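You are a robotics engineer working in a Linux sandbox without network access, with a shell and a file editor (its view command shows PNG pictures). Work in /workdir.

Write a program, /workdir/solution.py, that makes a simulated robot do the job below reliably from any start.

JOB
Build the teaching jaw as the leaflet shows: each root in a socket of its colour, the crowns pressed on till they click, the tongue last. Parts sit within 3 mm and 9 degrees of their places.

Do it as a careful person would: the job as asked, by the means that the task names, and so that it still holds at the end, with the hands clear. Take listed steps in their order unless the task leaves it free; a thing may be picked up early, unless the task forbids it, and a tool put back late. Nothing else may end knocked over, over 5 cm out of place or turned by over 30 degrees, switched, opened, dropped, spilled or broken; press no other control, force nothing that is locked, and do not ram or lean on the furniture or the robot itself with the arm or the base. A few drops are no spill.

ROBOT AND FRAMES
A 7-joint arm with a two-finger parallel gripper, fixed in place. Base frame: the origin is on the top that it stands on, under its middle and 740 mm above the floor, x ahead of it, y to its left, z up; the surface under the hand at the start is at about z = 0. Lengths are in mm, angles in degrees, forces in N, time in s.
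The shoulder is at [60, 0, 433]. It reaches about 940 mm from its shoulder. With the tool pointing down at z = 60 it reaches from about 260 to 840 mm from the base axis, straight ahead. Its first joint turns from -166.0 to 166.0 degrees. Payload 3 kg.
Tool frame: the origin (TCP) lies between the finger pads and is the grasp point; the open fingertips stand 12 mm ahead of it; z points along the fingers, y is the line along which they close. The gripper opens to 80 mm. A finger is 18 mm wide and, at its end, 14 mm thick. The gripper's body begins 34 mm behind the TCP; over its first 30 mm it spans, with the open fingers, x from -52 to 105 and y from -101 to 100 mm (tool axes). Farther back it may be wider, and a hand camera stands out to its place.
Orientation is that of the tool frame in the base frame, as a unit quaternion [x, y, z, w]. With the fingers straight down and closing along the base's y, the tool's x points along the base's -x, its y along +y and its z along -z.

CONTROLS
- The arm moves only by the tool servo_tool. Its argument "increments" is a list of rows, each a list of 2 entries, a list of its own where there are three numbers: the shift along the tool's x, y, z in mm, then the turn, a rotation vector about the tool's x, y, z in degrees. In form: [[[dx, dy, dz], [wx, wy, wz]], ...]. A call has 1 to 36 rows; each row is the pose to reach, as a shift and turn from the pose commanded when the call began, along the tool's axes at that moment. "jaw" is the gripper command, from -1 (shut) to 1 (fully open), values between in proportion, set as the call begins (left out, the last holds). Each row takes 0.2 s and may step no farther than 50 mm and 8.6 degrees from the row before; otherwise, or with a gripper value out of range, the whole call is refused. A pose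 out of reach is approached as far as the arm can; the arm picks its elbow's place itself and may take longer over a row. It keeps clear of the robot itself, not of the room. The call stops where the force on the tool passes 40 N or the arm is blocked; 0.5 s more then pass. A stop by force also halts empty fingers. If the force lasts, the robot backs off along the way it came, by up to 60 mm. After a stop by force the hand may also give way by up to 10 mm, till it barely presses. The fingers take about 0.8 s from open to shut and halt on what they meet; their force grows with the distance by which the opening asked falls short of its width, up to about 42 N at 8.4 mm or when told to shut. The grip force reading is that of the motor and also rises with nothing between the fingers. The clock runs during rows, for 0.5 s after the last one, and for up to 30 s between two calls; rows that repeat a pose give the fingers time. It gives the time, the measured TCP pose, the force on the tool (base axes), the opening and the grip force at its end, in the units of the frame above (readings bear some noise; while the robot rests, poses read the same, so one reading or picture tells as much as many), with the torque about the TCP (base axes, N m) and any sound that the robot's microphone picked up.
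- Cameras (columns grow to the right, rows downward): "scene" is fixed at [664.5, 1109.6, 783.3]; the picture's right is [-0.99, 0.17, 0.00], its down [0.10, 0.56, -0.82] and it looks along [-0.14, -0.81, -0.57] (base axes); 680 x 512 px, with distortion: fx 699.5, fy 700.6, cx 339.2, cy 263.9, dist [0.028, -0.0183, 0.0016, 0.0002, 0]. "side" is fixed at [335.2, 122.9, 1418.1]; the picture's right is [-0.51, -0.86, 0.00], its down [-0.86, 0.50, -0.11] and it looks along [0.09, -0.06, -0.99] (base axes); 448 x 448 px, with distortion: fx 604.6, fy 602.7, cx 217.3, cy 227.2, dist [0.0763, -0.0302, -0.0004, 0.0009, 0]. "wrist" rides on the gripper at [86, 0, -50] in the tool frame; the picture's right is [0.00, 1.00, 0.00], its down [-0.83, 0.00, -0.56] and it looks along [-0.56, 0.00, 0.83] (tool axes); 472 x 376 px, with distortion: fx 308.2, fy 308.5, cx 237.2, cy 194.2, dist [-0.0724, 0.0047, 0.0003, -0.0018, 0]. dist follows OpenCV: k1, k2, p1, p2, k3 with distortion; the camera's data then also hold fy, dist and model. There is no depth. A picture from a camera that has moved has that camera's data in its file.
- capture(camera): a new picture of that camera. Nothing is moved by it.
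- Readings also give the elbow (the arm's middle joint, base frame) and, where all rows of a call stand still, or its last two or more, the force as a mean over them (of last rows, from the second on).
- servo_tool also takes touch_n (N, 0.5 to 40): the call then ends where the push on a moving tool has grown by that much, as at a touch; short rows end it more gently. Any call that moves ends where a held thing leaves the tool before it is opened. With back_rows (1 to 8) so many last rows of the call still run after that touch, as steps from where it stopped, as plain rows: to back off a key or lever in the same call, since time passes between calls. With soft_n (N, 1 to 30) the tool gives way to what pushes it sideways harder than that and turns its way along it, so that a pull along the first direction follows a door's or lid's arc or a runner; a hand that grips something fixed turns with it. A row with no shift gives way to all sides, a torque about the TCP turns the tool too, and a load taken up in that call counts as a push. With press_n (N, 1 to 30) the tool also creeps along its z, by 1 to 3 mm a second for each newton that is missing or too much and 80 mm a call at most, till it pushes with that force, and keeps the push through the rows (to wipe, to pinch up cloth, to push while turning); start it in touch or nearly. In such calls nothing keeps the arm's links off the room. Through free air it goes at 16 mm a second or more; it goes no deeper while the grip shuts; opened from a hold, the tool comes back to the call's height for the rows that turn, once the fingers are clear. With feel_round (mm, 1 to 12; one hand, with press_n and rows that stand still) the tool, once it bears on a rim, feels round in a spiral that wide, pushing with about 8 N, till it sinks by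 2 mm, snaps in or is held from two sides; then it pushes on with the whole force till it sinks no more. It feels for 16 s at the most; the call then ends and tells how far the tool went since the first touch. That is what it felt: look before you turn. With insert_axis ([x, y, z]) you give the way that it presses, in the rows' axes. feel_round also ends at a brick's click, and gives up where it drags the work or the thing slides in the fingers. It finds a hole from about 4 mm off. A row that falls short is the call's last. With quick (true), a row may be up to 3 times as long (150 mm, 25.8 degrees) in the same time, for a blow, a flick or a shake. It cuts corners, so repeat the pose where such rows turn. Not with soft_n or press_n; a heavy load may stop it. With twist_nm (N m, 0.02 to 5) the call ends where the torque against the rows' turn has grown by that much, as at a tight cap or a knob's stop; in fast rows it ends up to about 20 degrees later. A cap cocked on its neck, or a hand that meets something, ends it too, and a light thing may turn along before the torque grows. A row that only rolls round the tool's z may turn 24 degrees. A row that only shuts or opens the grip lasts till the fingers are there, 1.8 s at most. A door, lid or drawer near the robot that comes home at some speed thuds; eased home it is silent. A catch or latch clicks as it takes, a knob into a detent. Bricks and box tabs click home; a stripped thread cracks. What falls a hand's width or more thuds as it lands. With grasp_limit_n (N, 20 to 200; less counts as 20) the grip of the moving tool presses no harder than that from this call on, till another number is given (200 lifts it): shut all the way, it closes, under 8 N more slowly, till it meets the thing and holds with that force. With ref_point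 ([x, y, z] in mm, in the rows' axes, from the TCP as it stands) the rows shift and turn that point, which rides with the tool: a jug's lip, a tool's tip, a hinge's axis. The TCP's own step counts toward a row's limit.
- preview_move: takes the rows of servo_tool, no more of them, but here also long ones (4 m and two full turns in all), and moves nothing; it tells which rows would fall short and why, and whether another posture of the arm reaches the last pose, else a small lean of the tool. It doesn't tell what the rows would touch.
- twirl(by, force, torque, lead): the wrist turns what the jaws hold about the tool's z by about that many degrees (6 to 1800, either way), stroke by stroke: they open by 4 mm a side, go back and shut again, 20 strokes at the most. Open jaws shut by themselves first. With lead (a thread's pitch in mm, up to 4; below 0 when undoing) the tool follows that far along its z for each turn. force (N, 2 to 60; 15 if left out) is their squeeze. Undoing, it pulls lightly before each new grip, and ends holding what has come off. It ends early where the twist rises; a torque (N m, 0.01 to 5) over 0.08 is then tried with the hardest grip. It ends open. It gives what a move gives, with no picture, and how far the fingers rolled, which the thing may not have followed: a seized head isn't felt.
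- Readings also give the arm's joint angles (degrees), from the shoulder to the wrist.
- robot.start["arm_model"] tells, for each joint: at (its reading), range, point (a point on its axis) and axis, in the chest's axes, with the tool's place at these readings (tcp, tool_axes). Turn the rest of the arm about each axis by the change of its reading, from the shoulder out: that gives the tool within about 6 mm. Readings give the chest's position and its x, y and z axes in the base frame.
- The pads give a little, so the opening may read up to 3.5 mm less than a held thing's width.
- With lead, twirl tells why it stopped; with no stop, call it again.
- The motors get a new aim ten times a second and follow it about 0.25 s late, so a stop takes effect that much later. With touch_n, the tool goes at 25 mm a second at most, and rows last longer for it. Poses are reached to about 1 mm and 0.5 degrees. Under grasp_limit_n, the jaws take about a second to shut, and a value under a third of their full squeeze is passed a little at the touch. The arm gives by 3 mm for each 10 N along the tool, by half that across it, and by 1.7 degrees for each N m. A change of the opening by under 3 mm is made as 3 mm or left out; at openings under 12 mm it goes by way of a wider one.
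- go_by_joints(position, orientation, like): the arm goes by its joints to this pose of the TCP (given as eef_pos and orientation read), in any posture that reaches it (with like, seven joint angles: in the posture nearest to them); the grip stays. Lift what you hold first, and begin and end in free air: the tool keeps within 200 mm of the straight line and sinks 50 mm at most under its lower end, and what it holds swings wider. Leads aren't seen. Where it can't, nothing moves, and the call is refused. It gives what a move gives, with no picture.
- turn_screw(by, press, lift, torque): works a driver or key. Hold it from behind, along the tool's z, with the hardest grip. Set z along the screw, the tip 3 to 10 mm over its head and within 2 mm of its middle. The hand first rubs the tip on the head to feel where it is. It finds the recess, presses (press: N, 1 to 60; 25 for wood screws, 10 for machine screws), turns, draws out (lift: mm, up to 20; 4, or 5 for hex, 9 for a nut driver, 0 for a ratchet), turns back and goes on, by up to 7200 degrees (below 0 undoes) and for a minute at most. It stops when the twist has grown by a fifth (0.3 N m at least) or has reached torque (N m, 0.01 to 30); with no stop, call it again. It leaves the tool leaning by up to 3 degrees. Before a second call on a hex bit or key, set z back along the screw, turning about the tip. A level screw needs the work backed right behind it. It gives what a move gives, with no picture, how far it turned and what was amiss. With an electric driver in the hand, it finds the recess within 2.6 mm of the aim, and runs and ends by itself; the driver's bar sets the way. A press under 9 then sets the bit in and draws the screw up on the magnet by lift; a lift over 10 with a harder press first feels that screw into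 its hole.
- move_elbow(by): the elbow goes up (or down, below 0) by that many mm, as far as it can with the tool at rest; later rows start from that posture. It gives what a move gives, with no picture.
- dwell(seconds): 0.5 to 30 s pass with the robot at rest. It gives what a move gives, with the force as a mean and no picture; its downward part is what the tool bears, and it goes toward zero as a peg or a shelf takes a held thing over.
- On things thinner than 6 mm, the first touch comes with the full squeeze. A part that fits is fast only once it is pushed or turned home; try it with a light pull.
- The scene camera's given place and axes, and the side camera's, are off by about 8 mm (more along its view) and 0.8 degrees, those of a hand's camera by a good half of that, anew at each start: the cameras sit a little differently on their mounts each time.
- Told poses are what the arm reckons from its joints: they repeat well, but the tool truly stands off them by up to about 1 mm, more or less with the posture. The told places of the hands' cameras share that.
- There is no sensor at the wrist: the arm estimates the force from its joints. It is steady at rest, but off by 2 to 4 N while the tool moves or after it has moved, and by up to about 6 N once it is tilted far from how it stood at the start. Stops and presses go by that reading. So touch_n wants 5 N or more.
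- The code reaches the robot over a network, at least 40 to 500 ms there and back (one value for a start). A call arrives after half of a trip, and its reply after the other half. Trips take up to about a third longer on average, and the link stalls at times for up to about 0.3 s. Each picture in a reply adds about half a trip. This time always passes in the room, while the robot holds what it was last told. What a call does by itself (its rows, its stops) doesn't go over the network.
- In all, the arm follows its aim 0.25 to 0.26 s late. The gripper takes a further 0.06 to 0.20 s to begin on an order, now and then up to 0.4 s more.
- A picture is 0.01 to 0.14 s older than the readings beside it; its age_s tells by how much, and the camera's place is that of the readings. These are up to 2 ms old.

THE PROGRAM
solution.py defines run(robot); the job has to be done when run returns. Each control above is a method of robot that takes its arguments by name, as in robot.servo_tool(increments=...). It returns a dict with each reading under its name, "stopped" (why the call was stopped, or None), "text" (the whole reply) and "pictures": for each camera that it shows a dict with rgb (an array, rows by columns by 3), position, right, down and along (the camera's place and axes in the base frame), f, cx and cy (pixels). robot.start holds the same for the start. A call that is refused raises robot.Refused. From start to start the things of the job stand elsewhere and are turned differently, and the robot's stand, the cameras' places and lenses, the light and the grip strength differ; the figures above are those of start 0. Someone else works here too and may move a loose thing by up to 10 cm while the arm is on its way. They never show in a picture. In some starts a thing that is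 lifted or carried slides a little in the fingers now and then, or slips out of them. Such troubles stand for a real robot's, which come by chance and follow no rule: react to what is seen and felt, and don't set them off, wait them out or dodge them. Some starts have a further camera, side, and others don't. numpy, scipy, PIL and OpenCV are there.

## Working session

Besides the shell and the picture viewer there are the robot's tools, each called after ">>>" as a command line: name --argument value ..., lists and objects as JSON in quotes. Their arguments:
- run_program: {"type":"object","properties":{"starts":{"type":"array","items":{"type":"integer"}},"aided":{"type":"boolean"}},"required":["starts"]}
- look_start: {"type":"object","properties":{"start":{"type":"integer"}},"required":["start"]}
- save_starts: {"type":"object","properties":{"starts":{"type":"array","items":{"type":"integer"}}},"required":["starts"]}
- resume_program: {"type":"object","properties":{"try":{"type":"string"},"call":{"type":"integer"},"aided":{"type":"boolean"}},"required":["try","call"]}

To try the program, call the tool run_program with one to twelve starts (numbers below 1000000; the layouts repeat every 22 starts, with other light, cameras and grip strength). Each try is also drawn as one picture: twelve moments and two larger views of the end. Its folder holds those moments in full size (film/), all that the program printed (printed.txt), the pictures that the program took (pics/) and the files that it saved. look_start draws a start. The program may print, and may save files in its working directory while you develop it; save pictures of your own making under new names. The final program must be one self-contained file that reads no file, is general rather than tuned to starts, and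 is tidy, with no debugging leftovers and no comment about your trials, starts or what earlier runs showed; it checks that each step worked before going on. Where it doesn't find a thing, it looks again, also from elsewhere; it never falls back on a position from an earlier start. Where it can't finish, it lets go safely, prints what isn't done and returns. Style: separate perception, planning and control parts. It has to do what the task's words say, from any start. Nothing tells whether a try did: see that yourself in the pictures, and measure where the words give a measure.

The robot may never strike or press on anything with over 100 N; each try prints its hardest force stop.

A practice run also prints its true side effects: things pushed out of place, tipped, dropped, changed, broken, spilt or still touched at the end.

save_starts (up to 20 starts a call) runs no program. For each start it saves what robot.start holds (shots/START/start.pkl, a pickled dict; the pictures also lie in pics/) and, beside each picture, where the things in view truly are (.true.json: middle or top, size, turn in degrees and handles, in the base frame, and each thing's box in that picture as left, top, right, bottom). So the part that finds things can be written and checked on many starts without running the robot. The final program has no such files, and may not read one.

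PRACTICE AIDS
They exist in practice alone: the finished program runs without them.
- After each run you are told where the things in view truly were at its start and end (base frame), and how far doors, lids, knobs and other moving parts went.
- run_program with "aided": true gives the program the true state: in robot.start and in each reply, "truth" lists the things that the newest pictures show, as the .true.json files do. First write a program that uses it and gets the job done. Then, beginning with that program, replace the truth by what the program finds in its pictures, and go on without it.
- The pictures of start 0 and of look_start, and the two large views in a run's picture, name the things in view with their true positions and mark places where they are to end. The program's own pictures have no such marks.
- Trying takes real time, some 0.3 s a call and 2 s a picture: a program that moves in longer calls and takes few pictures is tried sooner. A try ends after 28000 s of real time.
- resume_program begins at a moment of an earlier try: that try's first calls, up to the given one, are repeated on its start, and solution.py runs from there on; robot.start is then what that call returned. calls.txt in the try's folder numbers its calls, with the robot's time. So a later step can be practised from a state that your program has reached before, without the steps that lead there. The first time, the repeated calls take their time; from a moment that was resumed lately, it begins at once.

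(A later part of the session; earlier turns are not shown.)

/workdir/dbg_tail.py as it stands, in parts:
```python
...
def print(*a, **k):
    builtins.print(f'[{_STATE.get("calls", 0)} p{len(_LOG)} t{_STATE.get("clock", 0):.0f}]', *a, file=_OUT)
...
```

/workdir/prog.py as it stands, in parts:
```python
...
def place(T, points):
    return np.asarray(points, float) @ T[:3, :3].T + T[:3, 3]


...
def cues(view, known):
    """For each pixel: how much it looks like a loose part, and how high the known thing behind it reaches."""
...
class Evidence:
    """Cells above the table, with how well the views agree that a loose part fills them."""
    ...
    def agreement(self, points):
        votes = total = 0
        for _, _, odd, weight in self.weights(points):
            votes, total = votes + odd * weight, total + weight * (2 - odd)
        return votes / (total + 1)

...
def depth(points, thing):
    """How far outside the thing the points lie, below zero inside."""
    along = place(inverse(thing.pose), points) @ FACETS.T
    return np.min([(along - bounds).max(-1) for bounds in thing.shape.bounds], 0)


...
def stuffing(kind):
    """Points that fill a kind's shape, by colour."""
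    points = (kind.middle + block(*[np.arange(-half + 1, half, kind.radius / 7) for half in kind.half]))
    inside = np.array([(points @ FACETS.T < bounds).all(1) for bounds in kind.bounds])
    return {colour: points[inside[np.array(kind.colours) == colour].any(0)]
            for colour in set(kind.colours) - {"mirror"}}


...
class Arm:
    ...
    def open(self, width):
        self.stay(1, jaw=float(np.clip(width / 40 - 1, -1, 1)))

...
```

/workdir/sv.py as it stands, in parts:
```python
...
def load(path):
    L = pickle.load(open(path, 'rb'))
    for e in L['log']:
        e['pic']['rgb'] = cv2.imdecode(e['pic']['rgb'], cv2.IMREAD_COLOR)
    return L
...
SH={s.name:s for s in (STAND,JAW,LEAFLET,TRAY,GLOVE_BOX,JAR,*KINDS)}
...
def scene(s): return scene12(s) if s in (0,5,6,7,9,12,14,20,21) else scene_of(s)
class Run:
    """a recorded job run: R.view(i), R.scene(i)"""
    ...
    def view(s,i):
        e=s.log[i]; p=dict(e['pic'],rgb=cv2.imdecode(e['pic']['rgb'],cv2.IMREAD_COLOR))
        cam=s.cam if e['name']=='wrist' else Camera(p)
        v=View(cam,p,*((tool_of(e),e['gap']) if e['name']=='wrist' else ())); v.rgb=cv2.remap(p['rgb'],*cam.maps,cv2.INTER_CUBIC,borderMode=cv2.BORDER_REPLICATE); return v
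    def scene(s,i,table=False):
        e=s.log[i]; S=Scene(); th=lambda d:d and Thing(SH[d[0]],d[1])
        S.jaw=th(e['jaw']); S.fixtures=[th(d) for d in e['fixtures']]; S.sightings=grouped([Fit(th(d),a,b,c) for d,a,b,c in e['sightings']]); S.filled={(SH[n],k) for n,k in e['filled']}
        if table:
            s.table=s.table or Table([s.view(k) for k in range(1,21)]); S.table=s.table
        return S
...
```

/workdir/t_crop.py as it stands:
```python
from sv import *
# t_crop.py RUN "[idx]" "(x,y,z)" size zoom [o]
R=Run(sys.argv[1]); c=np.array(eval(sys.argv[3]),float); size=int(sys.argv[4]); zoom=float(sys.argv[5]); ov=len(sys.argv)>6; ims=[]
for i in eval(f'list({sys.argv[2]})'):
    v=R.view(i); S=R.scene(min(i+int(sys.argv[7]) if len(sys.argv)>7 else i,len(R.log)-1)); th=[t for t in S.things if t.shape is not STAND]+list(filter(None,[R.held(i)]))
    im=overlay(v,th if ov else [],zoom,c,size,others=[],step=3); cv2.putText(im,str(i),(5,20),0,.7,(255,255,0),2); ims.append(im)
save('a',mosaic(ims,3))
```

```bash
cd /workdir && cat > t_ph3.py <<'E'
import pickle,glob,numpy as np
np.set_printoptions(precision=2,suppress=True)
A=[d for f in sorted(glob.glob('v/ph_*.pkl')) for d in pickle.load(open(f,'rb'))]
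p=lambda d:print(d['run'][-2:],d['i'],d['kind'],d['middle'].round(),f"tilt{d['tilt']:.0f} s{d['support']:.2f} p{d['paint']:.2f} n{d['count']} ={d['score']:.2f} pen{d['pen']:.0f} odd{d['odd']:.2f} nv{d['nv']} near{d['near']:.0f} miss{d['miss']:.0f}")
for k in ('white crown','steel crown'):
    B=[d for d in A if d['kind']==k]; hi=[d for d in B if d['score']>0.2]; lo=[d for d in B if d['score']<=0.2]
    print(k,'hi',len(hi),'odd',np.percentile([d['odd'] for d in hi],[0,10,50]),'score',np.percentile([d['score'] for d in hi],[0,10,50]),'lo',len(lo),'not sunk',sum(d['pen']>-5 for d in lo))
    [p(d) for d in sorted([d for d in lo if d['pen']>-5 and d['score']*min(1,d['odd']/.6)>.08],key=lambda d:-d['score'])[:14]]
B=[d for d in A if d['kind'] not in('white crown','steel crown','implant')]
print('others',len(B),'true',sum(d['miss']<8 for d in B)); [p(d) for d in B if d['miss']<8]
print('false, not sunk'); [p(d) for d in sorted(B,key=lambda d:-d['score']) if d['miss']>=8 and d['pen']>-5][:0]
E
python3 t_ph3.py | head -75
```

```text
white crown hi 67 odd [0.   0.   0.89] score [0.2  0.22 0.33] lo 163 not sunk 88
35 151 white crown [621. 621.   9.] tilt0 s0.31 p0.60 n380 =0.17 pen109 odd0.88 nv7 near126 miss999
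28 36 white crown [ 335. -135.   25.] tilt0 s0.20 p0.91 n218 =0.15 pen0 odd0.36 nv3 near9 miss999
38 80 white crown [371.  84.  25.] tilt0 s0.23 p0.73 n254 =0.14 pen0 odd0.34 nv3 near9 miss999
35 36 white crown [287. 135.  34.] tilt91 s0.24 p0.67 n292 =0.14 pen3 odd0.54 nv3 near18 miss999
35 27 white crown [622. 621.   9.] tilt0 s0.28 p0.56 n359 =0.14 pen109 odd0.87 nv7 near126 miss999
31 421 white crown [ 477. -393.   16.] tilt74 s0.23 p0.89 n73 =0.13 pen216 odd0.48 nv2 near234 miss999
39 27 white crown [362. -79.  25.] tilt91 s0.21 p0.63 n271 =0.12 pen-4 odd0.47 nv7 near9 miss999
42 48 white crown [292. -86.  34.] tilt91 s0.26 p0.52 n257 =0.12 pen2 odd0.66 nv3 near18 miss999
34 59 white crown [366. -88.  26.] tilt29 s0.18 p0.73 n292 =0.12 pen-5 odd0.44 nv4 near10 miss999
39 42 white crown [361. -79.  33.] tilt101 s0.19 p0.69 n327 =0.12 pen2 odd0.44 nv4 near17 miss999
34 87 white crown [359. -61.  26.] tilt164 s0.35 p0.58 n52 =0.12 pen-2 odd0.66 nv1 near10 miss999
39 27 white crown [286.   0.  36.] tilt47 s0.21 p0.59 n298 =0.11 pen3 odd0.69 nv7 near20 miss999
39 42 white crown [489. -20.  28.] tilt93 s0.23 p0.64 n121 =0.11 pen-2 odd0.54 nv2 near8 miss999
34 95 white crown [575.  50.  40.] tilt23 s0.31 p0.53 n77 =0.11 pen-3 odd0.47 nv2 near14 miss999
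steel crown hi 79 odd [0.   0.   0.73] score [0.2  0.22 0.29] lo 208 not sunk 140
42 194 steel crown [190.  40.  20.] tilt10 s0.27 p0.93 n144 =0.20 pen-2 odd0.31 nv4 near4 miss999
42 71 steel crown [480. 319.  26.] tilt0 s0.28 p0.92 n112 =0.19 pen0 odd0.28 nv4 near10 miss999
42 294 steel crown [727. 337.  10.] tilt0 s0.26 p0.89 n177 =0.19 pen85 odd0.96 nv3 near97 miss999
28 27 steel crown [690. 196.  31.] tilt37 s0.25 p0.86 n248 =0.18 pen4 odd0.47 nv7 near15 miss999
40 27 steel crown [829. 309.  11.] tilt130 s0.33 p0.75 n109 =0.18 pen117 odd0.69 nv7 near129 miss999
42 134 steel crown [446. 463.  14.] tilt41 s0.29 p0.77 n163 =0.18 pen76 odd0.79 nv3 near91 miss999
35 27 steel crown [402. 509.  10.] tilt0 s0.25 p0.81 n246 =0.17 pen93 odd0.77 nv7 near103 miss999
39 109 steel crown [537. 245.  33.] tilt47 s0.33 p0.64 n178 =0.17 pen2 odd0.32 nv3 near17 miss999
35 151 steel crown [401. 510.  10.] tilt0 s0.25 p0.80 n240 =0.17 pen93 odd0.68 nv7 near104 miss999
42 279 steel crown [440. 463.  15.] tilt60 s0.24 p0.85 n158 =0.16 pen82 odd0.87 nv7 near94 miss999
42 282 steel crown [442. 464.  14.] tilt26 s0.25 p0.69 n178 =0.14 pen82 odd0.79 nv3 near93 miss999
31 227 steel crown [518. 192.  21.] tilt87 s0.26 p0.69 n129 =0.14 pen-3 odd0.38 nv3 near9 miss999
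35 151 steel crown [623. 625.  10.] tilt0 s0.17 p0.89 n204 =0.13 pen119 odd0.84 nv7 near131 miss999
42 168 steel crown [445. 465.  10.] tilt0 s0.18 p0.83 n244 =0.13 pen80 odd0.85 nv7 near92 miss999
others 93 true 44
28 27 incisor [ 312. -167.   25.] tilt0 s0.34 p0.66 n289 =0.20 pen17 odd0.83 nv7 near24 miss1
28 27 incisor [ 216. -234.   25.] tilt0 s0.32 p0.68 n279 =0.19 pen130 odd0.84 nv7 near139 miss1
28 27 incisor [ 288. -211.   25.] tilt0 s0.34 p0.62 n305 =0.18 pen63 odd0.81 nv7 near71 miss1
28 27 molar [ 365. -148.   27.] tilt0 s0.28 p0.55 n371 =0.14 pen-0 odd0.82 nv7 near11 miss1
31 27 incisor [ 191. -234.   25.] tilt0 s0.42 p0.56 n224 =0.20 pen147 odd0.66 nv7 near156 miss0
31 27 incisor [412. -67.  25.] tilt0 s0.43 p0.47 n363 =0.18 pen2 odd0.52 nv7 near12 miss1
31 27 incisor [254. -38.  29.] tilt0 s0.31 p0.54 n235 =0.14 pen-0 odd0.63 nv7 near13 miss1
31 27 premolar [293.   0.  28.] tilt0 s0.36 p0.43 n325 =0.14 pen-0 odd0.62 nv7 near12 miss1
32 27 premolar [285.  22.  28.] tilt0 s0.27 p0.55 n318 =0.13 pen-0 odd0.78 nv7 near12 miss1
32 27 incisor [319. -17.  29.] tilt0 s0.26 p0.47 n247 =0.11 pen-0 odd0.62 nv7 near13 miss1
34 27 incisor [325. 233.  25.] tilt0 s0.38 p0.53 n326 =0.18 pen111 odd0.65 nv7 near120 miss0
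34 27 incisor [ 282. -106.   25.] tilt0 s0.27 p0.64 n291 =0.15 pen2 odd0.76 nv7 near12 miss1
34 27 incisor [276.  18.  26.] tilt31 s0.34 p0.48 n226 =0.14 pen-1 odd0.60 nv7 near10 miss2
34 27 premolar stump [349. -44.  23.] tilt0 s0.30 p0.46 n245 =0.12 pen-0 odd0.51 nv7 near7 miss2
34 27 molar [ 350. -119.   27.] tilt0 s0.28 p0.44 n398 =0.11 pen-0 odd0.75 nv7 near11 miss1
34 63 premolar stump [352. -43.  23.] tilt0 s0.51 p0.43 n39 =0.11 pen-0 odd0.62 nv2 near7 miss4
34 87 premolar stump [347. -41.  23.] tilt0 s0.50 p0.55 n49 =0.15 pen-0 odd0.58 nv2 near7 miss3
34 107 premolar stump [348. -45.  23.] tilt0 s0.55 p0.54 n78 =0.20 pen-0 odd0.77 nv3 near7 miss2
35 27 canine [728. 499.  26.] tilt0 s0.31 p0.73 n302 =0.20 pen103 odd0.81 nv7 near113 miss2
35 27 incisor [248. 276.  25.] tilt0 s0.30 p0.73 n351 =0.20 pen52 odd0.87 nv7 near61 miss1
35 27 premolar [762. 353.  24.] tilt0 s0.29 p0.72 n366 =0.19 pen51 odd0.84 nv7 near62 miss2
35 27 wisdom tooth [831. 359.  22.] tilt0 s0.31 p0.68 n393 =0.19 pen117 odd0.84 nv7 near132 miss2
35 27 premolar [388. -59.  24.] tilt0 s0.28 p0.74 n372 =0.19 pen64 odd0.87 nv7 near76 miss1
35 27 premolar [749. 305.  24.] tilt0 s0.25 p0.74 n383 =0.17 pen63 odd0.88 nv7 near75 miss2
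35 27 canine [203. 254.  26.] tilt0 s0.28 p0.66 n378 =0.17 pen53 odd0.85 nv7 near64 miss2
35 27 molar [ 267. -104.   23.] tilt0 s0.24 p0.73 n381 =0.16 pen97 odd0.86 nv7 near112 miss1
35 27 premolar stump [392.  13.  19.] tilt0 s0.24 p0.69 n308 =0.14 pen20 odd0.69 nv7 near27 miss2
35 27 incisor [292.  66.  25.] tilt6 s0.30 p0.51 n266 =0.13 pen-2 odd0.71 nv7 near9 miss5
35 27 incisor [294. 141.  27.] tilt8 s0.26 p0.52 n260 =0.12 pen-2 odd0.69 nv7 near11 miss2
35 27 incisor [367.  67.  29.] tilt0 s0.22 p0.44 n258 =0.08 pen-0 odd0.73 nv7 near13 miss2
37 27 canine [362. -53.  30.] tilt0 s0.38 p0.46 n310 =0.15 pen-0 odd0.71 nv7 near14 miss1
38 27 premolar [245. 514.  28.] tilt0 s0.32 p0.64 n307 =0.18 pen-0 odd0.82 nv7 near12 miss1
38 27 canine [362. 107.  30.] tilt0 s0.35 p0.60 n234 =0.18 pen-0 odd0.79 nv7 near14 miss1
38 27 molar [363.  53.  27.] tilt0 s0.31 p0.57 n415 =0.16 pen-0 odd0.81 nv7 near11 miss1
39 27 premolar [293.   0.  28.] tilt0 s0.31 p0.55 n304 =0.15 pen-0 odd0.81 nv7 near12 miss1
39 27 premolar stump [367. -73.  23.] tilt0 s0.29 p0.49 n258 =0.12 pen-0 odd0.68 nv7 near7 miss1
39 121 premolar stump [366. -73.  23.] tilt0 s0.43 p0.52 n214 =0.19 pen-0 odd0.66 nv3 near7 miss1
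40 27 incisor [198.  75.  29.] tilt0 s0.31 p0.62 n239 =0.17 pen-0 odd0.65 nv7 near13 miss1
40 27 molar [319. -24.  27.] tilt0 s0.29 p0.52 n373 =0.14 pen-0 odd0.81 nv7 near11 miss1
41 27 molar [365. -77.  27.] tilt0 s0.33 p0.56 n412 =0.17 pen-0 odd0.78 nv7 near11 miss1
42 27 incisor [270.  91.  25.] tilt0 s0.33 p0.66 n322 =0.19 pen15 odd0.77 nv7 near21 miss1
42 27 canine [518. 293.  30.] tilt0 s0.31 p0.50 n315 =0.14 pen-0 odd0.69 nv7 near14 miss2
42 96 molar [294. -77.  27.] tilt0 s0.43 p0.50 n458 =0.19 pen-0 odd0.55 nv4 near11 miss1
42 99 molar [294. -78.  27.] tilt0 s0.41 p0.49 n334 =0.18 pen-0 odd0.50 nv3 near11 miss1Exception ignored on flushing sys.stdout:
BrokenPipeError: [Errno 32] Broken pipe
```

```bash
cd /workdir && OMP_NUM_THREADS=1 python3 t_crop.py 018_start42 "[279,280,281,130,131,132]" "(446,467,11)" 110 3.6 o 3; cat > t_tmp.py <<'E'
import pickle,glob,numpy as np
np.set_printoptions(precision=2,suppress=True)
A=[d for f in sorted(glob.glob('v/ph_*.pkl')) for d in pickle.load(open(f,'rb'))]
p=lambda d:print(d['run'][-2:],d['i'],d['kind'],d['middle'].round(),f"tilt{d['tilt']:.0f} s{d['support']:.2f} p{d['paint']:.2f} n{d['count']} ={d['score']:.2f} pen{d['pen']:.0f} odd{d['odd']:.2f} nv{d['nv']} near{d['near']:.0f}")
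[p(d) for d in A if 'crown' in d['kind'] and d['score']>.2 and (d['odd']<.6 or d['near']<25 and d['middle'][2]>12)]
E
python3 t_tmp.py | head -50
```

```text
27 137 steel crown [742. 241.  10.] tilt0 s0.58 p0.86 n172 =0.41 pen29 odd0.58 nv3 near41
28 114 steel crown [689. 197.  14.] tilt0 s0.30 p0.89 n172 =0.22 pen0 odd0.00 nv0 near-2
31 78 white crown [297.  18.  14.] tilt97 s0.46 p0.68 n88 =0.22 pen-7 odd0.00 nv0 near-2
31 252 steel crown [490. 212.   9.] tilt108 s0.67 p0.83 n36 =0.26 pen-6 odd0.00 nv0 near-3
31 296 white crown [ 542. -108.   20.] tilt57 s0.32 p0.97 n117 =0.23 pen39 odd0.42 nv2 near54
31 394 steel crown [468. 276.  10.] tilt0 s0.42 p0.88 n70 =0.24 pen37 odd0.57 nv2 near49
31 543 steel crown [468. 276.  10.] tilt0 s0.38 p0.89 n66 =0.21 pen37 odd0.52 nv2 near49
32 86 steel crown [280. -50.  28.] tilt151 s0.53 p0.86 n66 =0.28 pen4 odd0.19 nv4 near12
32 110 white crown [225. -12.  14.] tilt12 s0.42 p0.84 n166 =0.28 pen-7 odd0.00 nv0 near-2
32 110 white crown [403. -98.  13.] tilt0 s0.32 p0.78 n179 =0.20 pen-7 odd0.00 nv0 near-3
32 125 white crown [626. 204.  25.] tilt0 s0.34 p0.92 n114 =0.23 pen0 odd0.36 nv3 near9
32 125 steel crown [620. 232.  14.] tilt0 s0.32 p0.90 n116 =0.21 pen-0 odd0.00 nv0 near-2
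34 87 steel crown [353. -25.  14.] tilt48 s0.36 p0.80 n104 =0.21 pen-8 odd0.00 nv0 near-2
34 107 white crown [ 378. -100.   24.] tilt16 s0.42 p0.75 n95 =0.22 pen-4 odd0.57 nv3 near8
34 174 white crown [ 375. -102.   15.] tilt42 s0.28 p0.93 n159 =0.21 pen-8 odd0.00 nv0 near-1
35 42 steel crown [329.  31.  14.] tilt0 s0.35 p0.92 n147 =0.25 pen-0 odd0.00 nv0 near-2
35 48 steel crown [329.  28.  14.] tilt0 s0.29 p0.89 n194 =0.21 pen-0 odd0.00 nv0 near-2
35 119 steel crown [331.  28.  14.] tilt0 s0.30 p0.90 n178 =0.22 pen-2 odd0.00 nv0 near-2
37 42 steel crown [198.   0.  19.] tilt63 s0.41 p0.87 n68 =0.22 pen-6 odd0.40 nv3 near3
37 48 white crown [379. -57.  17.] tilt71 s0.37 p0.77 n128 =0.21 pen-7 odd0.21 nv4 near1
38 86 white crown [219. 459.  21.] tilt29 s0.33 p0.83 n204 =0.23 pen-8 odd0.15 nv4 near5
38 86 white crown [274. 517.  33.] tilt53 s0.28 p0.91 n212 =0.22 pen0 odd0.26 nv3 near17
38 86 steel crown [302. 524.  19.] tilt14 s0.30 p0.87 n140 =0.20 pen-6 odd0.28 nv3 near3
38 140 white crown [374.  84.  17.] tilt14 s0.35 p0.92 n251 =0.28 pen-8 odd0.00 nv3 near1
39 42 white crown [471. -64.  12.] tilt26 s0.37 p0.82 n183 =0.25 pen-6 odd0.28 nv3 near0
39 77 steel crown [550. 264.  22.] tilt51 s0.35 p0.93 n81 =0.22 pen-2 odd0.08 nv4 near6
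39 77 white crown [544. 269.  23.] tilt29 s0.28 p0.87 n209 =0.21 pen-7 odd0.20 nv4 near7
39 109 steel crown [550. 258.  14.] tilt0 s0.33 p0.86 n204 =0.24 pen-0 odd0.00 nv0 near-2
40 51 steel crown [179.  68.  14.] tilt58 s0.39 p0.95 n57 =0.22 pen-7 odd0.00 nv0 near-2
40 51 steel crown [193.  58.  13.] tilt21 s0.34 p0.94 n78 =0.21 pen-7 odd0.00 nv0 near-3
40 172 steel crown [828. 308.  10.] tilt0 s0.51 p0.76 n177 =0.32 pen116 odd0.54 nv3 near127
41 35 white crown [420. -40.  14.] tilt10 s0.47 p0.76 n176 =0.29 pen-7 odd0.00 nv0 near-2
42 54 white crown [274.  37.  13.] tilt53 s0.33 p0.93 n110 =0.22 pen-8 odd0.00 nv0 near-3
42 168 steel crown [163.  36.  10.] tilt0 s0.34 p0.95 n105 =0.23 pen-7 odd0.00 nv0 near-6
42 168 white crown [169.  38.   8.] tilt177 s0.42 p0.74 n111 =0.23 pen-6 odd0.00 nv0 near-8
42 209 white crown [183.  28.  16.] tilt22 s0.43 p0.76 n69 =0.21 pen-7 odd0.19 nv3 near-0
42 233 steel crown [177.  49.  13.] tilt11 s0.35 p0.95 n120 =0.25 pen-7 odd0.00 nv0 near-3
```

View /workdir/v/a.png

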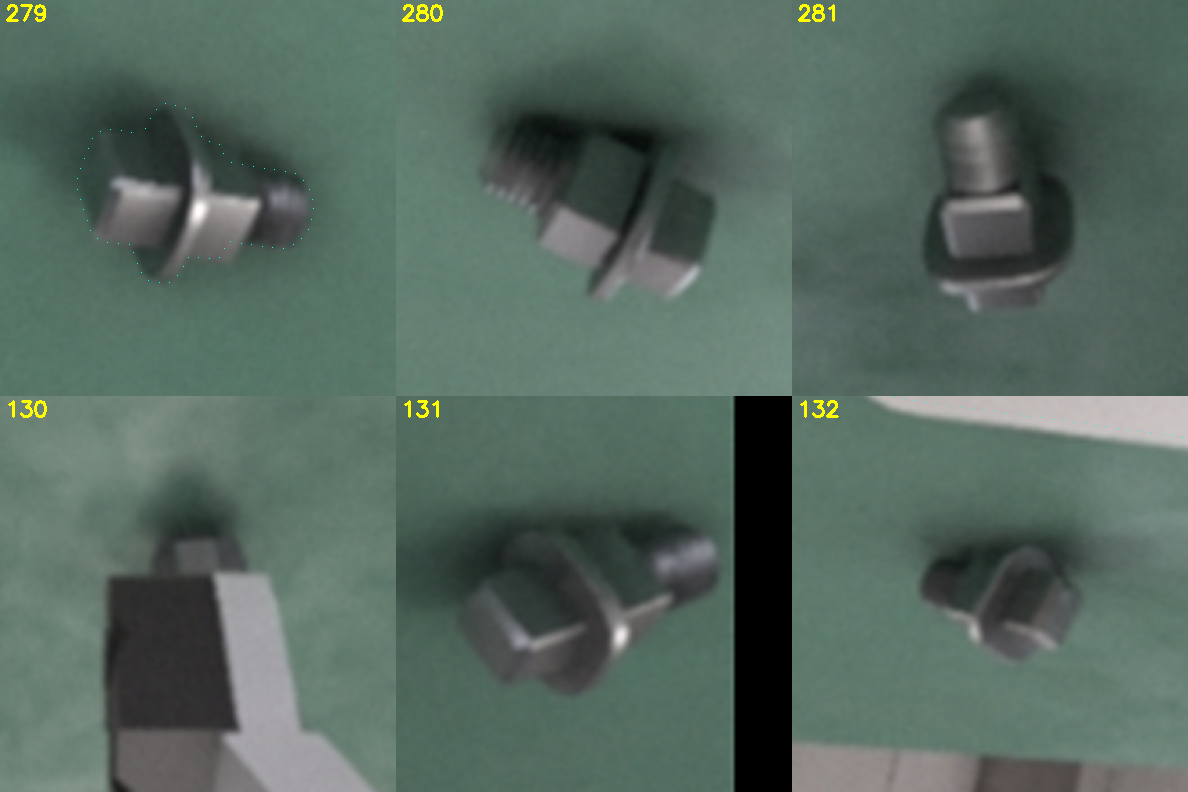

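```bash
cd /workdir && cat > t_phantom2.py <<'E'
from sv import *
for name in sys.argv[1:]:
    R=Run(name); A=pickle.load(open(f'v/ph_{name}.pkl','rb'))
    for i in sorted({d['i'] for d in A}):
        B=[d for d in A if d['i']==i]; S=R.scene(i); known=S.standing
        E=Evidence.__new__(Evidence); E.views=[R.view(k) for k in B[0]['idx']]; E.maps=[cues(v,known) for v in E.views]
        for d in B:
            pts=place(d['pose'],np.vstack(list(stuffing(SH[d['kind']]).values())))
            out=np.min([depth(pts,o) for o in known],0)>0
            a=E.agreement(pts); d['agree']=a[out].sum()/(out.sum()+1); d['agree_all']=a.mean()
    pickle.dump(A,open(f'v/ph_{name}.pkl','wb'))
E
export OMP_NUM_THREADS=1; (python3 t_phantom2.py 018_start{31,28,32,35,27,34}) 2>&1 | tail -5 & (python3 t_phantom2.py 018_start{42,37,38,39,40,41}) 2>&1 | tail -5; wait
cat > t_tmp.py <<'E'
import pickle,glob,numpy as np
np.set_printoptions(precision=2,suppress=True)
A=[d for f in sorted(glob.glob('v/ph_*.pkl')) for d in pickle.load(open(f,'rb'))]
p=lambda d:print(d['run'][-2:],d['i'],d['kind'],d['middle'].round(),f"tilt{d['tilt']:.0f} s{d['support']:.2f} p{d['paint']:.2f} n{d['count']} ={d['score']:.2f} pen{d['pen']:.0f} odd{d['odd']:.2f} ag{d['agree']:.2f} nv{d['nv']} near{d['near']:.0f}")
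q=lambda v:np.percentile(v,[0,5,25,50,75,95,100])
for k in ('implant','white crown','steel crown'):
    B=[d for d in A if d['kind']==k]
    T=[d for d in B if (d['miss']<8 if k=='implant' else d['tilt']==0 and d['middle'][2]<10.5 and d['near']>12 and d['score']>.22)]
    F=[d for d in B if d['near']<25 and d['middle'][2]>12 and (k!='implant' or d['miss']>8) and d['pen']>-5]
    print(k,'true',len(T),'agree',q([d['agree'] for d in T]),'odd',q([d['odd'] for d in T])); print('   phantom',len(F),q([d['agree'] for d in F]),q([d['odd'] for d in F]))
    [p(d) for d in sorted(T,key=lambda d:d['agree'])[:4]]
    print('   worst phantoms'); [p(d) for d in sorted(F,key=lambda d:-d['score']*min(1,d['agree']/.35))[:5]]
E
python3 t_tmp.py | head -50
```

```text
implant true 36 agree [0.3  0.35 0.45 0.49 0.55 0.67 0.7 ] odd [0.31 0.38 0.68 0.71 0.79 0.85 0.88]
   phantom 47 [0.04 0.05 0.1  0.17 0.22 0.37 0.51] [0.   0.06 0.14 0.23 0.33 0.58 0.82]
28 114 implant [689. 196.  23.] tilt0 s0.29 p0.89 n210 =0.22 pen0 odd0.33 ag0.30 nv3 near7
41 133 implant [425. 314.  19.] tilt0 s0.47 p0.68 n279 =0.28 pen42 odd0.40 ag0.35 nv3 near55
42 282 implant [445. 467.  11.] tilt72 s0.30 p0.35 n290 =0.09 pen78 odd0.57 ag0.35 nv3 near93
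32 155 implant [643. 343.  19.] tilt0 s0.44 p0.80 n281 =0.31 pen3 odd0.61 ag0.38 nv3 near10
   worst phantoms
38 80 implant [367.  83.  35.] tilt0 s0.24 p0.73 n195 =0.15 pen0 odd0.33 ag0.34 nv3 near19
31 252 implant [514. 178.  24.] tilt79 s0.20 p0.67 n156 =0.10 pen-1 odd0.82 ag0.51 nv2 near12
31 227 implant [505. 202.  23.] tilt98 s0.18 p0.68 n264 =0.10 pen-5 odd0.70 ag0.45 nv3 near11
31 124 implant [429. 111.  50.] tilt15 s0.63 p0.55 n41 =0.18 pen2 odd0.00 ag0.21 nv0 near12
31 523 implant [538. 157.  31.] tilt57 s0.24 p0.61 n65 =0.09 pen-3 odd0.58 ag0.34 nv2 near6Traceback (most recent call last):
  File "/workdir/t_tmp.py", line 10, in <module>
    print(k,'true',len(T),'agree',q([d['agree'] for d in T]),'odd',q([d['odd'] for d in T])); print('   phantom',len(F),q([d['agree'] for d in F]),q([d['odd'] for d in F]))
                                  ~^^^^^^^^^^^^^^^^^^^^^^^^^
  File "/workdir/t_tmp.py", line 5, in <lambda>
    q=lambda v:np.percentile(v,[0,5,25,50,75,95,100])
               ~~~~~~~~~~~~~^^^^^^^^^^^^^^^^^^^^^^^^^
    return _quantile_unchecked(
        a, q, axis, out, overwrite_input, method, keepdims, weights)
    return _ureduce(a,
                    func=_quantile_ureduce_func,
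    ...<5 lines>...
                    overwrite_input=overwrite_input,
                    method=method)
    r = func(a, **kwargs)
    result = _quantile(arr,
                       quantiles=q,
    ...<2 lines>...
                       out=out,
                       weights=wgt)
    slices_having_nans = np.isnan(arr[-1, ...])
                                  ~~~^^^^^^^^^
IndexError: index -1 is out of bounds for axis 0 with size 0
```

```bash
cd /workdir && sed -i "s/d\['tilt'\]==0/d['tilt']<1/; s/for k in ('implant','white crown','steel crown')/for k in ('white crown','steel crown')/" t_tmp.py; python3 t_tmp.py | head -50
```

```text
white crown true 49 agree [0.55 0.59 0.63 0.66 0.73 0.76 0.79] odd [0.83 0.85 0.89 0.9  0.92 0.93 0.95]
   phantom 81 [0.   0.01 0.12 0.21 0.3  0.45 0.55] [0.01 0.02 0.15 0.26 0.44 0.66 0.82]
34 55 white crown [744. 298.   9.] tilt0 s0.53 p0.71 n246 =0.32 pen65 odd0.84 ag0.55 nv2 near82
38 163 white crown [150. 650.   9.] tilt0 s0.64 p0.56 n304 =0.31 pen89 odd0.83 ag0.57 nv3 near105
32 178 white crown [550. 425.   9.] tilt0 s0.62 p0.66 n325 =0.36 pen92 odd0.86 ag0.59 nv3 near110
28 143 white crown [501. 351.   9.] tilt0 s0.59 p0.66 n299 =0.35 pen94 odd0.86 ag0.59 nv3 near110
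   worst phantoms
34 107 white crown [ 378. -100.   24.] tilt16 s0.42 p0.75 n95 =0.22 pen-4 odd0.57 ag0.46 nv3 near8
32 125 white crown [626. 204.  25.] tilt0 s0.34 p0.92 n114 =0.23 pen0 odd0.36 ag0.22 nv3 near9
38 86 white crown [274. 517.  33.] tilt53 s0.28 p0.91 n212 =0.22 pen0 odd0.26 ag0.23 nv3 near17
35 36 white crown [287. 135.  34.] tilt91 s0.24 p0.67 n292 =0.14 pen3 odd0.54 ag0.41 nv3 near18
38 86 white crown [304. 517.  23.] tilt100 s0.25 p0.83 n178 =0.17 pen-5 odd0.25 ag0.27 nv3 near7
steel crown true 59 agree [0.3  0.41 0.46 0.5  0.58 0.61 0.65] odd [0.54 0.66 0.71 0.76 0.83 0.88 0.88]
   phantom 103 [0.   0.01 0.06 0.16 0.24 0.41 0.51] [0.   0.   0.03 0.17 0.3  0.53 0.73]
31 394 steel crown [468. 276.  10.] tilt0 s0.42 p0.88 n70 =0.24 pen37 odd0.57 ag0.30 nv2 near49
31 332 steel crown [468. 274.  10.] tilt0 s0.51 p0.79 n156 =0.32 pen34 odd0.67 ag0.37 nv2 near46
31 248 steel crown [470. 273.  10.] tilt0 s0.46 p0.79 n151 =0.29 pen32 odd0.73 ag0.40 nv3 near44
31 390 steel crown [470. 274.  10.] tilt0 s0.47 p0.81 n185 =0.31 pen34 odd0.67 ag0.41 nv3 near46
   worst phantoms
28 27 steel crown [690. 196.  31.] tilt37 s0.25 p0.86 n248 =0.18 pen4 odd0.47 ag0.51 nv7 near15
32 125 steel crown [620. 232.  14.] tilt0 s0.32 p0.90 n116 =0.21 pen-0 odd0.00 ag0.27 nv0 near-2
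37 27 steel crown [626. 185.  14.] tilt0 s0.25 p0.86 n253 =0.18 pen-0 odd0.00 ag0.30 nv0 near-2
32 86 steel crown [280. -50.  28.] tilt151 s0.53 p0.86 n66 =0.28 pen4 odd0.19 ag0.19 nv4 near12
32 27 steel crown [727. 188.  14.] tilt0 s0.19 p0.89 n229 =0.14 pen-2 odd0.00 ag0.30 nv0 near-2
```

```bash
cd /workdir && grep -B9 -A12 -m1 JAM runs/018_start32/out.txt | cut -c1-170; echo ...; grep -E "JAM|replanned|SETBACK|loose|cost" runs/018_start32/out.txt | sed -n '4,40p' | grep -A3 -B1 -E "JAM|SETB" | cut -c1-170 | head -50
```

```text
[86 p36 t180]    unmoved jaw 0.23 n115 [1.6 0.2]
[86 p36 t180]    unmoved tray 0.56 n51 [0.6 0.2]
[86 p36 t180] incisor [ 468.3 -143.7   24.9] yaw 50 tilt 0 lean0 askew0 roll0 w16.9+9 tcp[-0.  0. 38.] tools 0->0 cost1.3 seat0 z18
[88 p37 t189]    hover 0.69 0.83 89 [0.7 0.6] [0.  0.1] 0.64 0.84
[92 p37 t197]    grip 17.0 16.9
[96 p38 t204]    hold 0.04 [-0.2  0.  -0.8] [-0.   0.1  0.2]
[96 p38 t204]    jaw 0.56/0.40 n252 shift 1.0
[100 p38 t210]    short 30.7 [0.3 0.3] [1.0, -0.4, -0.2] False 
[100 p38 t210]    short 30.7 [0.3 0.3] [1.0, -0.4, -0.2] False 
[100 p38 t210] JAM incisor
[101 p38 t211]    replanned lean0 askew0 roll-0 w16.4+9 tcp[-0.  0. 38.] tools 0->0 cost2.2 seat1 z24
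[103 p39 t212]    hold 0.05 [-0.2  0.8 -0.7] [0.8 0.1 0.5]
[103 p39 t212]    loose 0.10 [-5.   0.5 -9.9] [0.3 6.5 0.5]
[103 p39 t212]    jaw 0.56/0.40 n272 shift 1.1
[107 p39 t219]    short 12.6 [ 1.2 -0.9] [4.0, 0.5, -0.3] False 
[107 p39 t219] JAM incisor
[109 p39 t222]    replanned lean0 askew0 roll-0 w16.4+9 tcp[ 0.  0. 38.] tools 0->0 cost1.2 seat0 z18
[111 p40 t228]    hold 0.06 [-0.1  0.1 -0.1] [ 0.   0.1 -0.1]
[111 p40 t228]    loose 0.10 [-4.2  0.5 -6. ] [ 0.9  5.9 -0.1]
[111 p40 t228]    jaw 0.42/0.40 n425 shift 0.8
[115 p40 t233]    short 38.3 [0.4 0.3] [0.8, 0.3, -0.6] False 
[115 p40 t233]    short 38.3 [0.4 0.3] [0.8, 0.3, -0.6] False 
...
[103 p39 t212]    loose 0.10 [-5.   0.5 -9.9] [0.3 6.5 0.5]
[107 p39 t219] JAM incisor
[109 p39 t222]    replanned lean0 askew0 roll-0 w16.4+9 tcp[ 0.  0. 38.] tools 0->0 cost1.2 seat0 z18
[111 p40 t228]    loose 0.10 [-4.2  0.5 -6. ] [ 0.9  5.9 -0.1]
[115 p40 t233] JAM incisor
[116 p40 t235]    replanned lean0 askew0 roll-0 w16.4+9 tcp[ 0. -0. 38.] tools 0->0 cost2.2 seat1 z24
[118 p41 t236]    loose 0.10 [-4.1  0.3 -5.7] [ 0.7  5.8 -0. ]
[122 p41 t242] JAM incisor
[123 p41 t244]    replanned lean0 askew0 roll-0 w16.4+9 tcp[ 0.  0. 38.] tools 0->0 cost0.3 TABLE [300. 275.] tilt0
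[125 p42 t246]    loose 0.10 [-4.2  0.3 -6. ] [0.8 5.8 0. ]
[129 p42 t253] JAM incisor
[131 p42 t256]    replanned lean0 askew0 roll-0 w16.4+9 tcp[ 0.  0. 38.] tools 0->0 cost0.5 TABLE [300. 275.] tilt0
[133 p43 t258]    loose 0.10 [-4.4  0.1 -5.9] [ 0.5  6.3 -0. ]
[137 p43 t266] JAM incisor
[139 p43 t269]    replanned lean0 askew0 roll-0 w16.4+9 tcp[ 0.  0. 38.] tools 0->0 cost0.5 TABLE [300. 275.] tilt0
[141 p44 t271]    loose 0.08 [-4.3  0.  -7.4] [0.5 5.7 0.2]
[145 p44 t280] SETBACK the incisor slipped out of the fingers
[163 p51 t313] incisor [330.9 304.    6.3] yaw -81 tilt 84 lean60 askew7 roll0 w17.3+9 tcp[ 9. -1. 34.] tools 24->60 cost7.5 TABLE [275. 275.] tilt0
[189 p56 t394] incisor [275.5 275.2  24.9] yaw 60 tilt 0 lean0 askew0 roll0 w17.1+9 tcp[ 0.  0. 38.] tools 0->0 cost1.5 seat2 z18
[213 p62 t440] incisor [ 425.8 -254.4   24.8] yaw -61 tilt 0 lean0 askew0 roll0 w17.1+9 tcp[ 0.  0. 38.] tools 0->0 cost1.6 seat1 z18
```

```bash
cd /workdir && for s in 34 38 39 40 35; do echo == $s; grep -vE "unmoved|hold |jaw 0|seating|hover|grip|short" runs/018_start$s/out.txt | grep -B1 -A2 -E "SETBACK|NO ROUTE|STOPPED|DRAG|leeway|survey" | cut -c1-165 | grep -v '^--' | head -22; done; grep -A12 "] implant" runs/018_start38/out.txt | cut -c1-150 | head -14
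```

```text
== 34
[54 p27 t78] survey [('canine', 1)] ['leaflet', 'tray', 'tray', 'glove box', 'jar'] 0.42
[60 p30 t118] incisor [276.4  18.7  26.4] yaw 143 tilt 32 lean0 askew0 roll0 w17.1+9 tcp[ 0.  0. 38.] tools 32->0 cost3.2 seat3 z18
[84 p36 t166] incisor [325.  233.1  24.9] yaw -12 tilt 0 lean0 askew0 roll0 w17.1+9 tcp[ 0.  0. 38.] tools 0->0 cost1.6 seat2 z18
[669 p204 t1378] white crown [743.9 299.2   9.1] yaw 97 tilt 0 lean0 askew0 roll0 w29.5+9 tcp[ 0.  0. 14.] tools 0->0 cost1.4 seat0 z45
[676 p205 t1392] SETBACK the fingers didn't close on the white crown
[688 p209 t1408]    about [744. 299.   9.] 4 [1, 1]
[696 p212 t1424] gold crown [819.4 278.7   9. ] yaw 100 tilt 0 lean20 askew0 roll0 w30.3+9 tcp[-0.  0. 18.] tools 20->20 cost2.5 TABLE [550. 425.] tilt0
== 38
[54 p27 t82] survey [] ['leaflet', 'tray', 'tray', 'glove box', 'jar'] 0.40
[61 p30 t122] incisor [140.8 273.2  24.8] yaw -86 tilt 0 lean20 askew0 roll0 w17.1+9 tcp[ 0. -0. 41.] tools 20->20 cost2.3 seat0 z18
[70 p31 t143] SETBACK the incisor slipped out of the fingers
[79 p35 t154]    about [141. 273.   0.] 4 [4]
[86 p38 t170] DRAG incisor [143. 240.   7.] [-12.  69.   0.] lean114 askew30 roll-30 w0.0+0 tcp[10. 20. 33.] tools 30->30 cost9.4 SLANT TABLE [124. 333.] tilt88
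[106 p42 t238]    about [137. 274.   7.] 4 [4]
[114 p45 t263] incisor [131.  298.6   7.8] yaw 14 tilt 88 lean90 askew29 roll0 w16.9+9 tcp[ 4.  8. 41.] tools 2->0 cost10.9 TABLE [ 13. 354.] tilt90
== 39
[56 p27 t82] survey [] ['leaflet', 'tray', 'tray', 'glove box', 'jar'] 0.40
[63 p30 t122] incisor [399.3 204.   24.9] yaw 14 tilt 0 lean0 askew0 roll0 w16.9+9 tcp[ 0. -0. 38.] tools 0->0 cost1.5 seat0 z18
[85 p36 t168] incisor [328.6 200.4  24.8] yaw -153 tilt 0 lean0 askew0 roll0 w17.1+9 tcp[ 0. -0. 38.] tools 0->0 cost1.2 seat1 z18
[328 p95 t658] molar [730.7 258.9  23.3] yaw -28 tilt 0 lean0 askew0 roll0 w29.6+9 tcp[ 0.  0. 39.] tools 0->0 cost1.0 seat0 z18
[335 p96 t678] SETBACK the fingers didn't close on the molar
[347 p100 t692]    about [731. 259.  23.] 4 [1]
[353 p103 t714] molar [822.7 295.8  12.4] yaw 145 tilt 78 lean60 askew0 roll0 w31.5+9 tcp[ -0. -11.  39.] tools 18->60 cost6.6 seat0 z18
== 40
[55 p27 t75] survey [] ['leaflet', 'tray', 'tray', 'glove box', 'jar'] 0.36
[62 p30 t118] incisor [198.2  74.8  28.8] yaw -128 tilt 0 lean55 askew0 roll0 w16.9+9 tcp[ 0. -0. 41.] tools 55->55 cost5.9 seat3 z18
[71 p30 t138]    STOPPED True
[71 p30 t138] SETBACK the arm finds no way to the incisor
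[80 p33 t150] incisor [ 333.4 -111.3   24.8] yaw -145 tilt 0 lean0 askew0 roll0 w16.9+9 tcp[-0.  0. 38.] tools 0->0 cost1.9 seat3 z18
[102 p39 t191] incisor [447.3 -47.3  24.9] yaw 120 tilt 0 lean0 askew0 roll0 w17.1+9 tcp[ 0.  0. 38.] tools 0->0 cost1.2 seat0 z18
[342 p98 t628] molar [673.1 427.5  23.2] yaw 74 tilt 0 lean0 askew0 roll0 w31.5+9 tcp[-0.  0. 39.] tools 0->0 cost1.1 seat1 z18
[345 p99 t634] SETBACK the molar has been moved
[355 p103 t651]    about [673. 427.  23.] 4 [1]
[363 p106 t673] molar [730.6 462.3  12.4] yaw 75 tilt 79 lean50 askew0 roll0 w31.5+9 tcp[-0. -4. 42.] tools 29->50 cost5.2 seat1 z18
== 35
[54 p27 t104] survey [] ['leaflet', 'tray', 'tray', 'glove box', 'jar'] 0.34
[61 p30 t148] incisor [248.1 276.   24.8] yaw -91 tilt 0 lean0 askew0 roll0 w16.9+9 tcp[ 0. -0. 38.] tools 0->0 cost0.9 seat3 z18
[83 p36 t199] incisor [293.1 140.   28.8] yaw -47 tilt 0 lean10 askew0 roll0 w16.9+9 tcp[-0.  0. 41.] tools 10->10 cost2.8 seat0 z18
[432 p119 t997] premolar stump [392.   11.7  19.3] yaw 121 tilt 0 lean0 askew0 roll0 w13.8+9 tcp[ 0.  0. 41.] tools 0->0 cost2.0 seat0 z18
[512 p151 t1163] survey [] ['leaflet', 'tray', 'tray', 'glove box', 'jar'] 0.36
[512 p151 t1163] molar stump [253.9 343.4  19.2] yaw 99 tilt 0 lean0 askew0 roll0 w17.9+9 tcp[ 0. -0. 41.] tools 0->0 cost1.5 seat0 z18
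[541 p160 t1248]    find jaw True [0.4 0. ] 0.37
[484 p134 t1010] implant [139.9 685.3  19.2] yaw 131 tilt 0 lean0 askew0 roll0 w12.5+9 tcp[ 0. -0. 41.] tools 0->0 cost1.8 seat0 z18
[486 p135 t1018]    hover 0.56 0.60 82 [0.7 0.6] [0.1 1.1] 0.43 0.67
[490 p135 t1026]    grip 12.2 12.5
[495 p136 t1032]    hold 0.23 [-0.   0.  -2.3] [-0.1  0.1 -0.5]
[495 p136 t1032]    jaw 0.52/0.40 n248 shift 0.7
[498 p136 t1038]    short 1.3 [0.1 0.1] [0.1, 0.1, 0.1] False 
[498 p136 t1038]    short 1.3 [0.1 0.1] [0.1, 0.1, 0.1] False 
[502 p137 t1042]    seating implant 0 0.69 0.72 n52 proud -1.1 [ 0.2 -0.7  0.2]
[509 p140 t1054]    unmoved tray 0.69 n195 [0.6 0.1]
[509 p140 t1054] premolar stump [426.3  33.6  19.2] yaw 124 tilt 0 lean0 askew0 roll0 w13.8+9 tcp[ 0.  0. 41.] tools 0->0 cost1.8 seat0 z18
[512 p141 t1062]    hover 0.66 0.67 91 [0.2 0.7] [0.  0.3] 0.65 0.73
[517 p141 t1071]    grip 13.3 13.8
[521 p142 t1077]    hold 0.37 [-0.3  0.  -0.6] [-0.3  1.2 -0.5]
```

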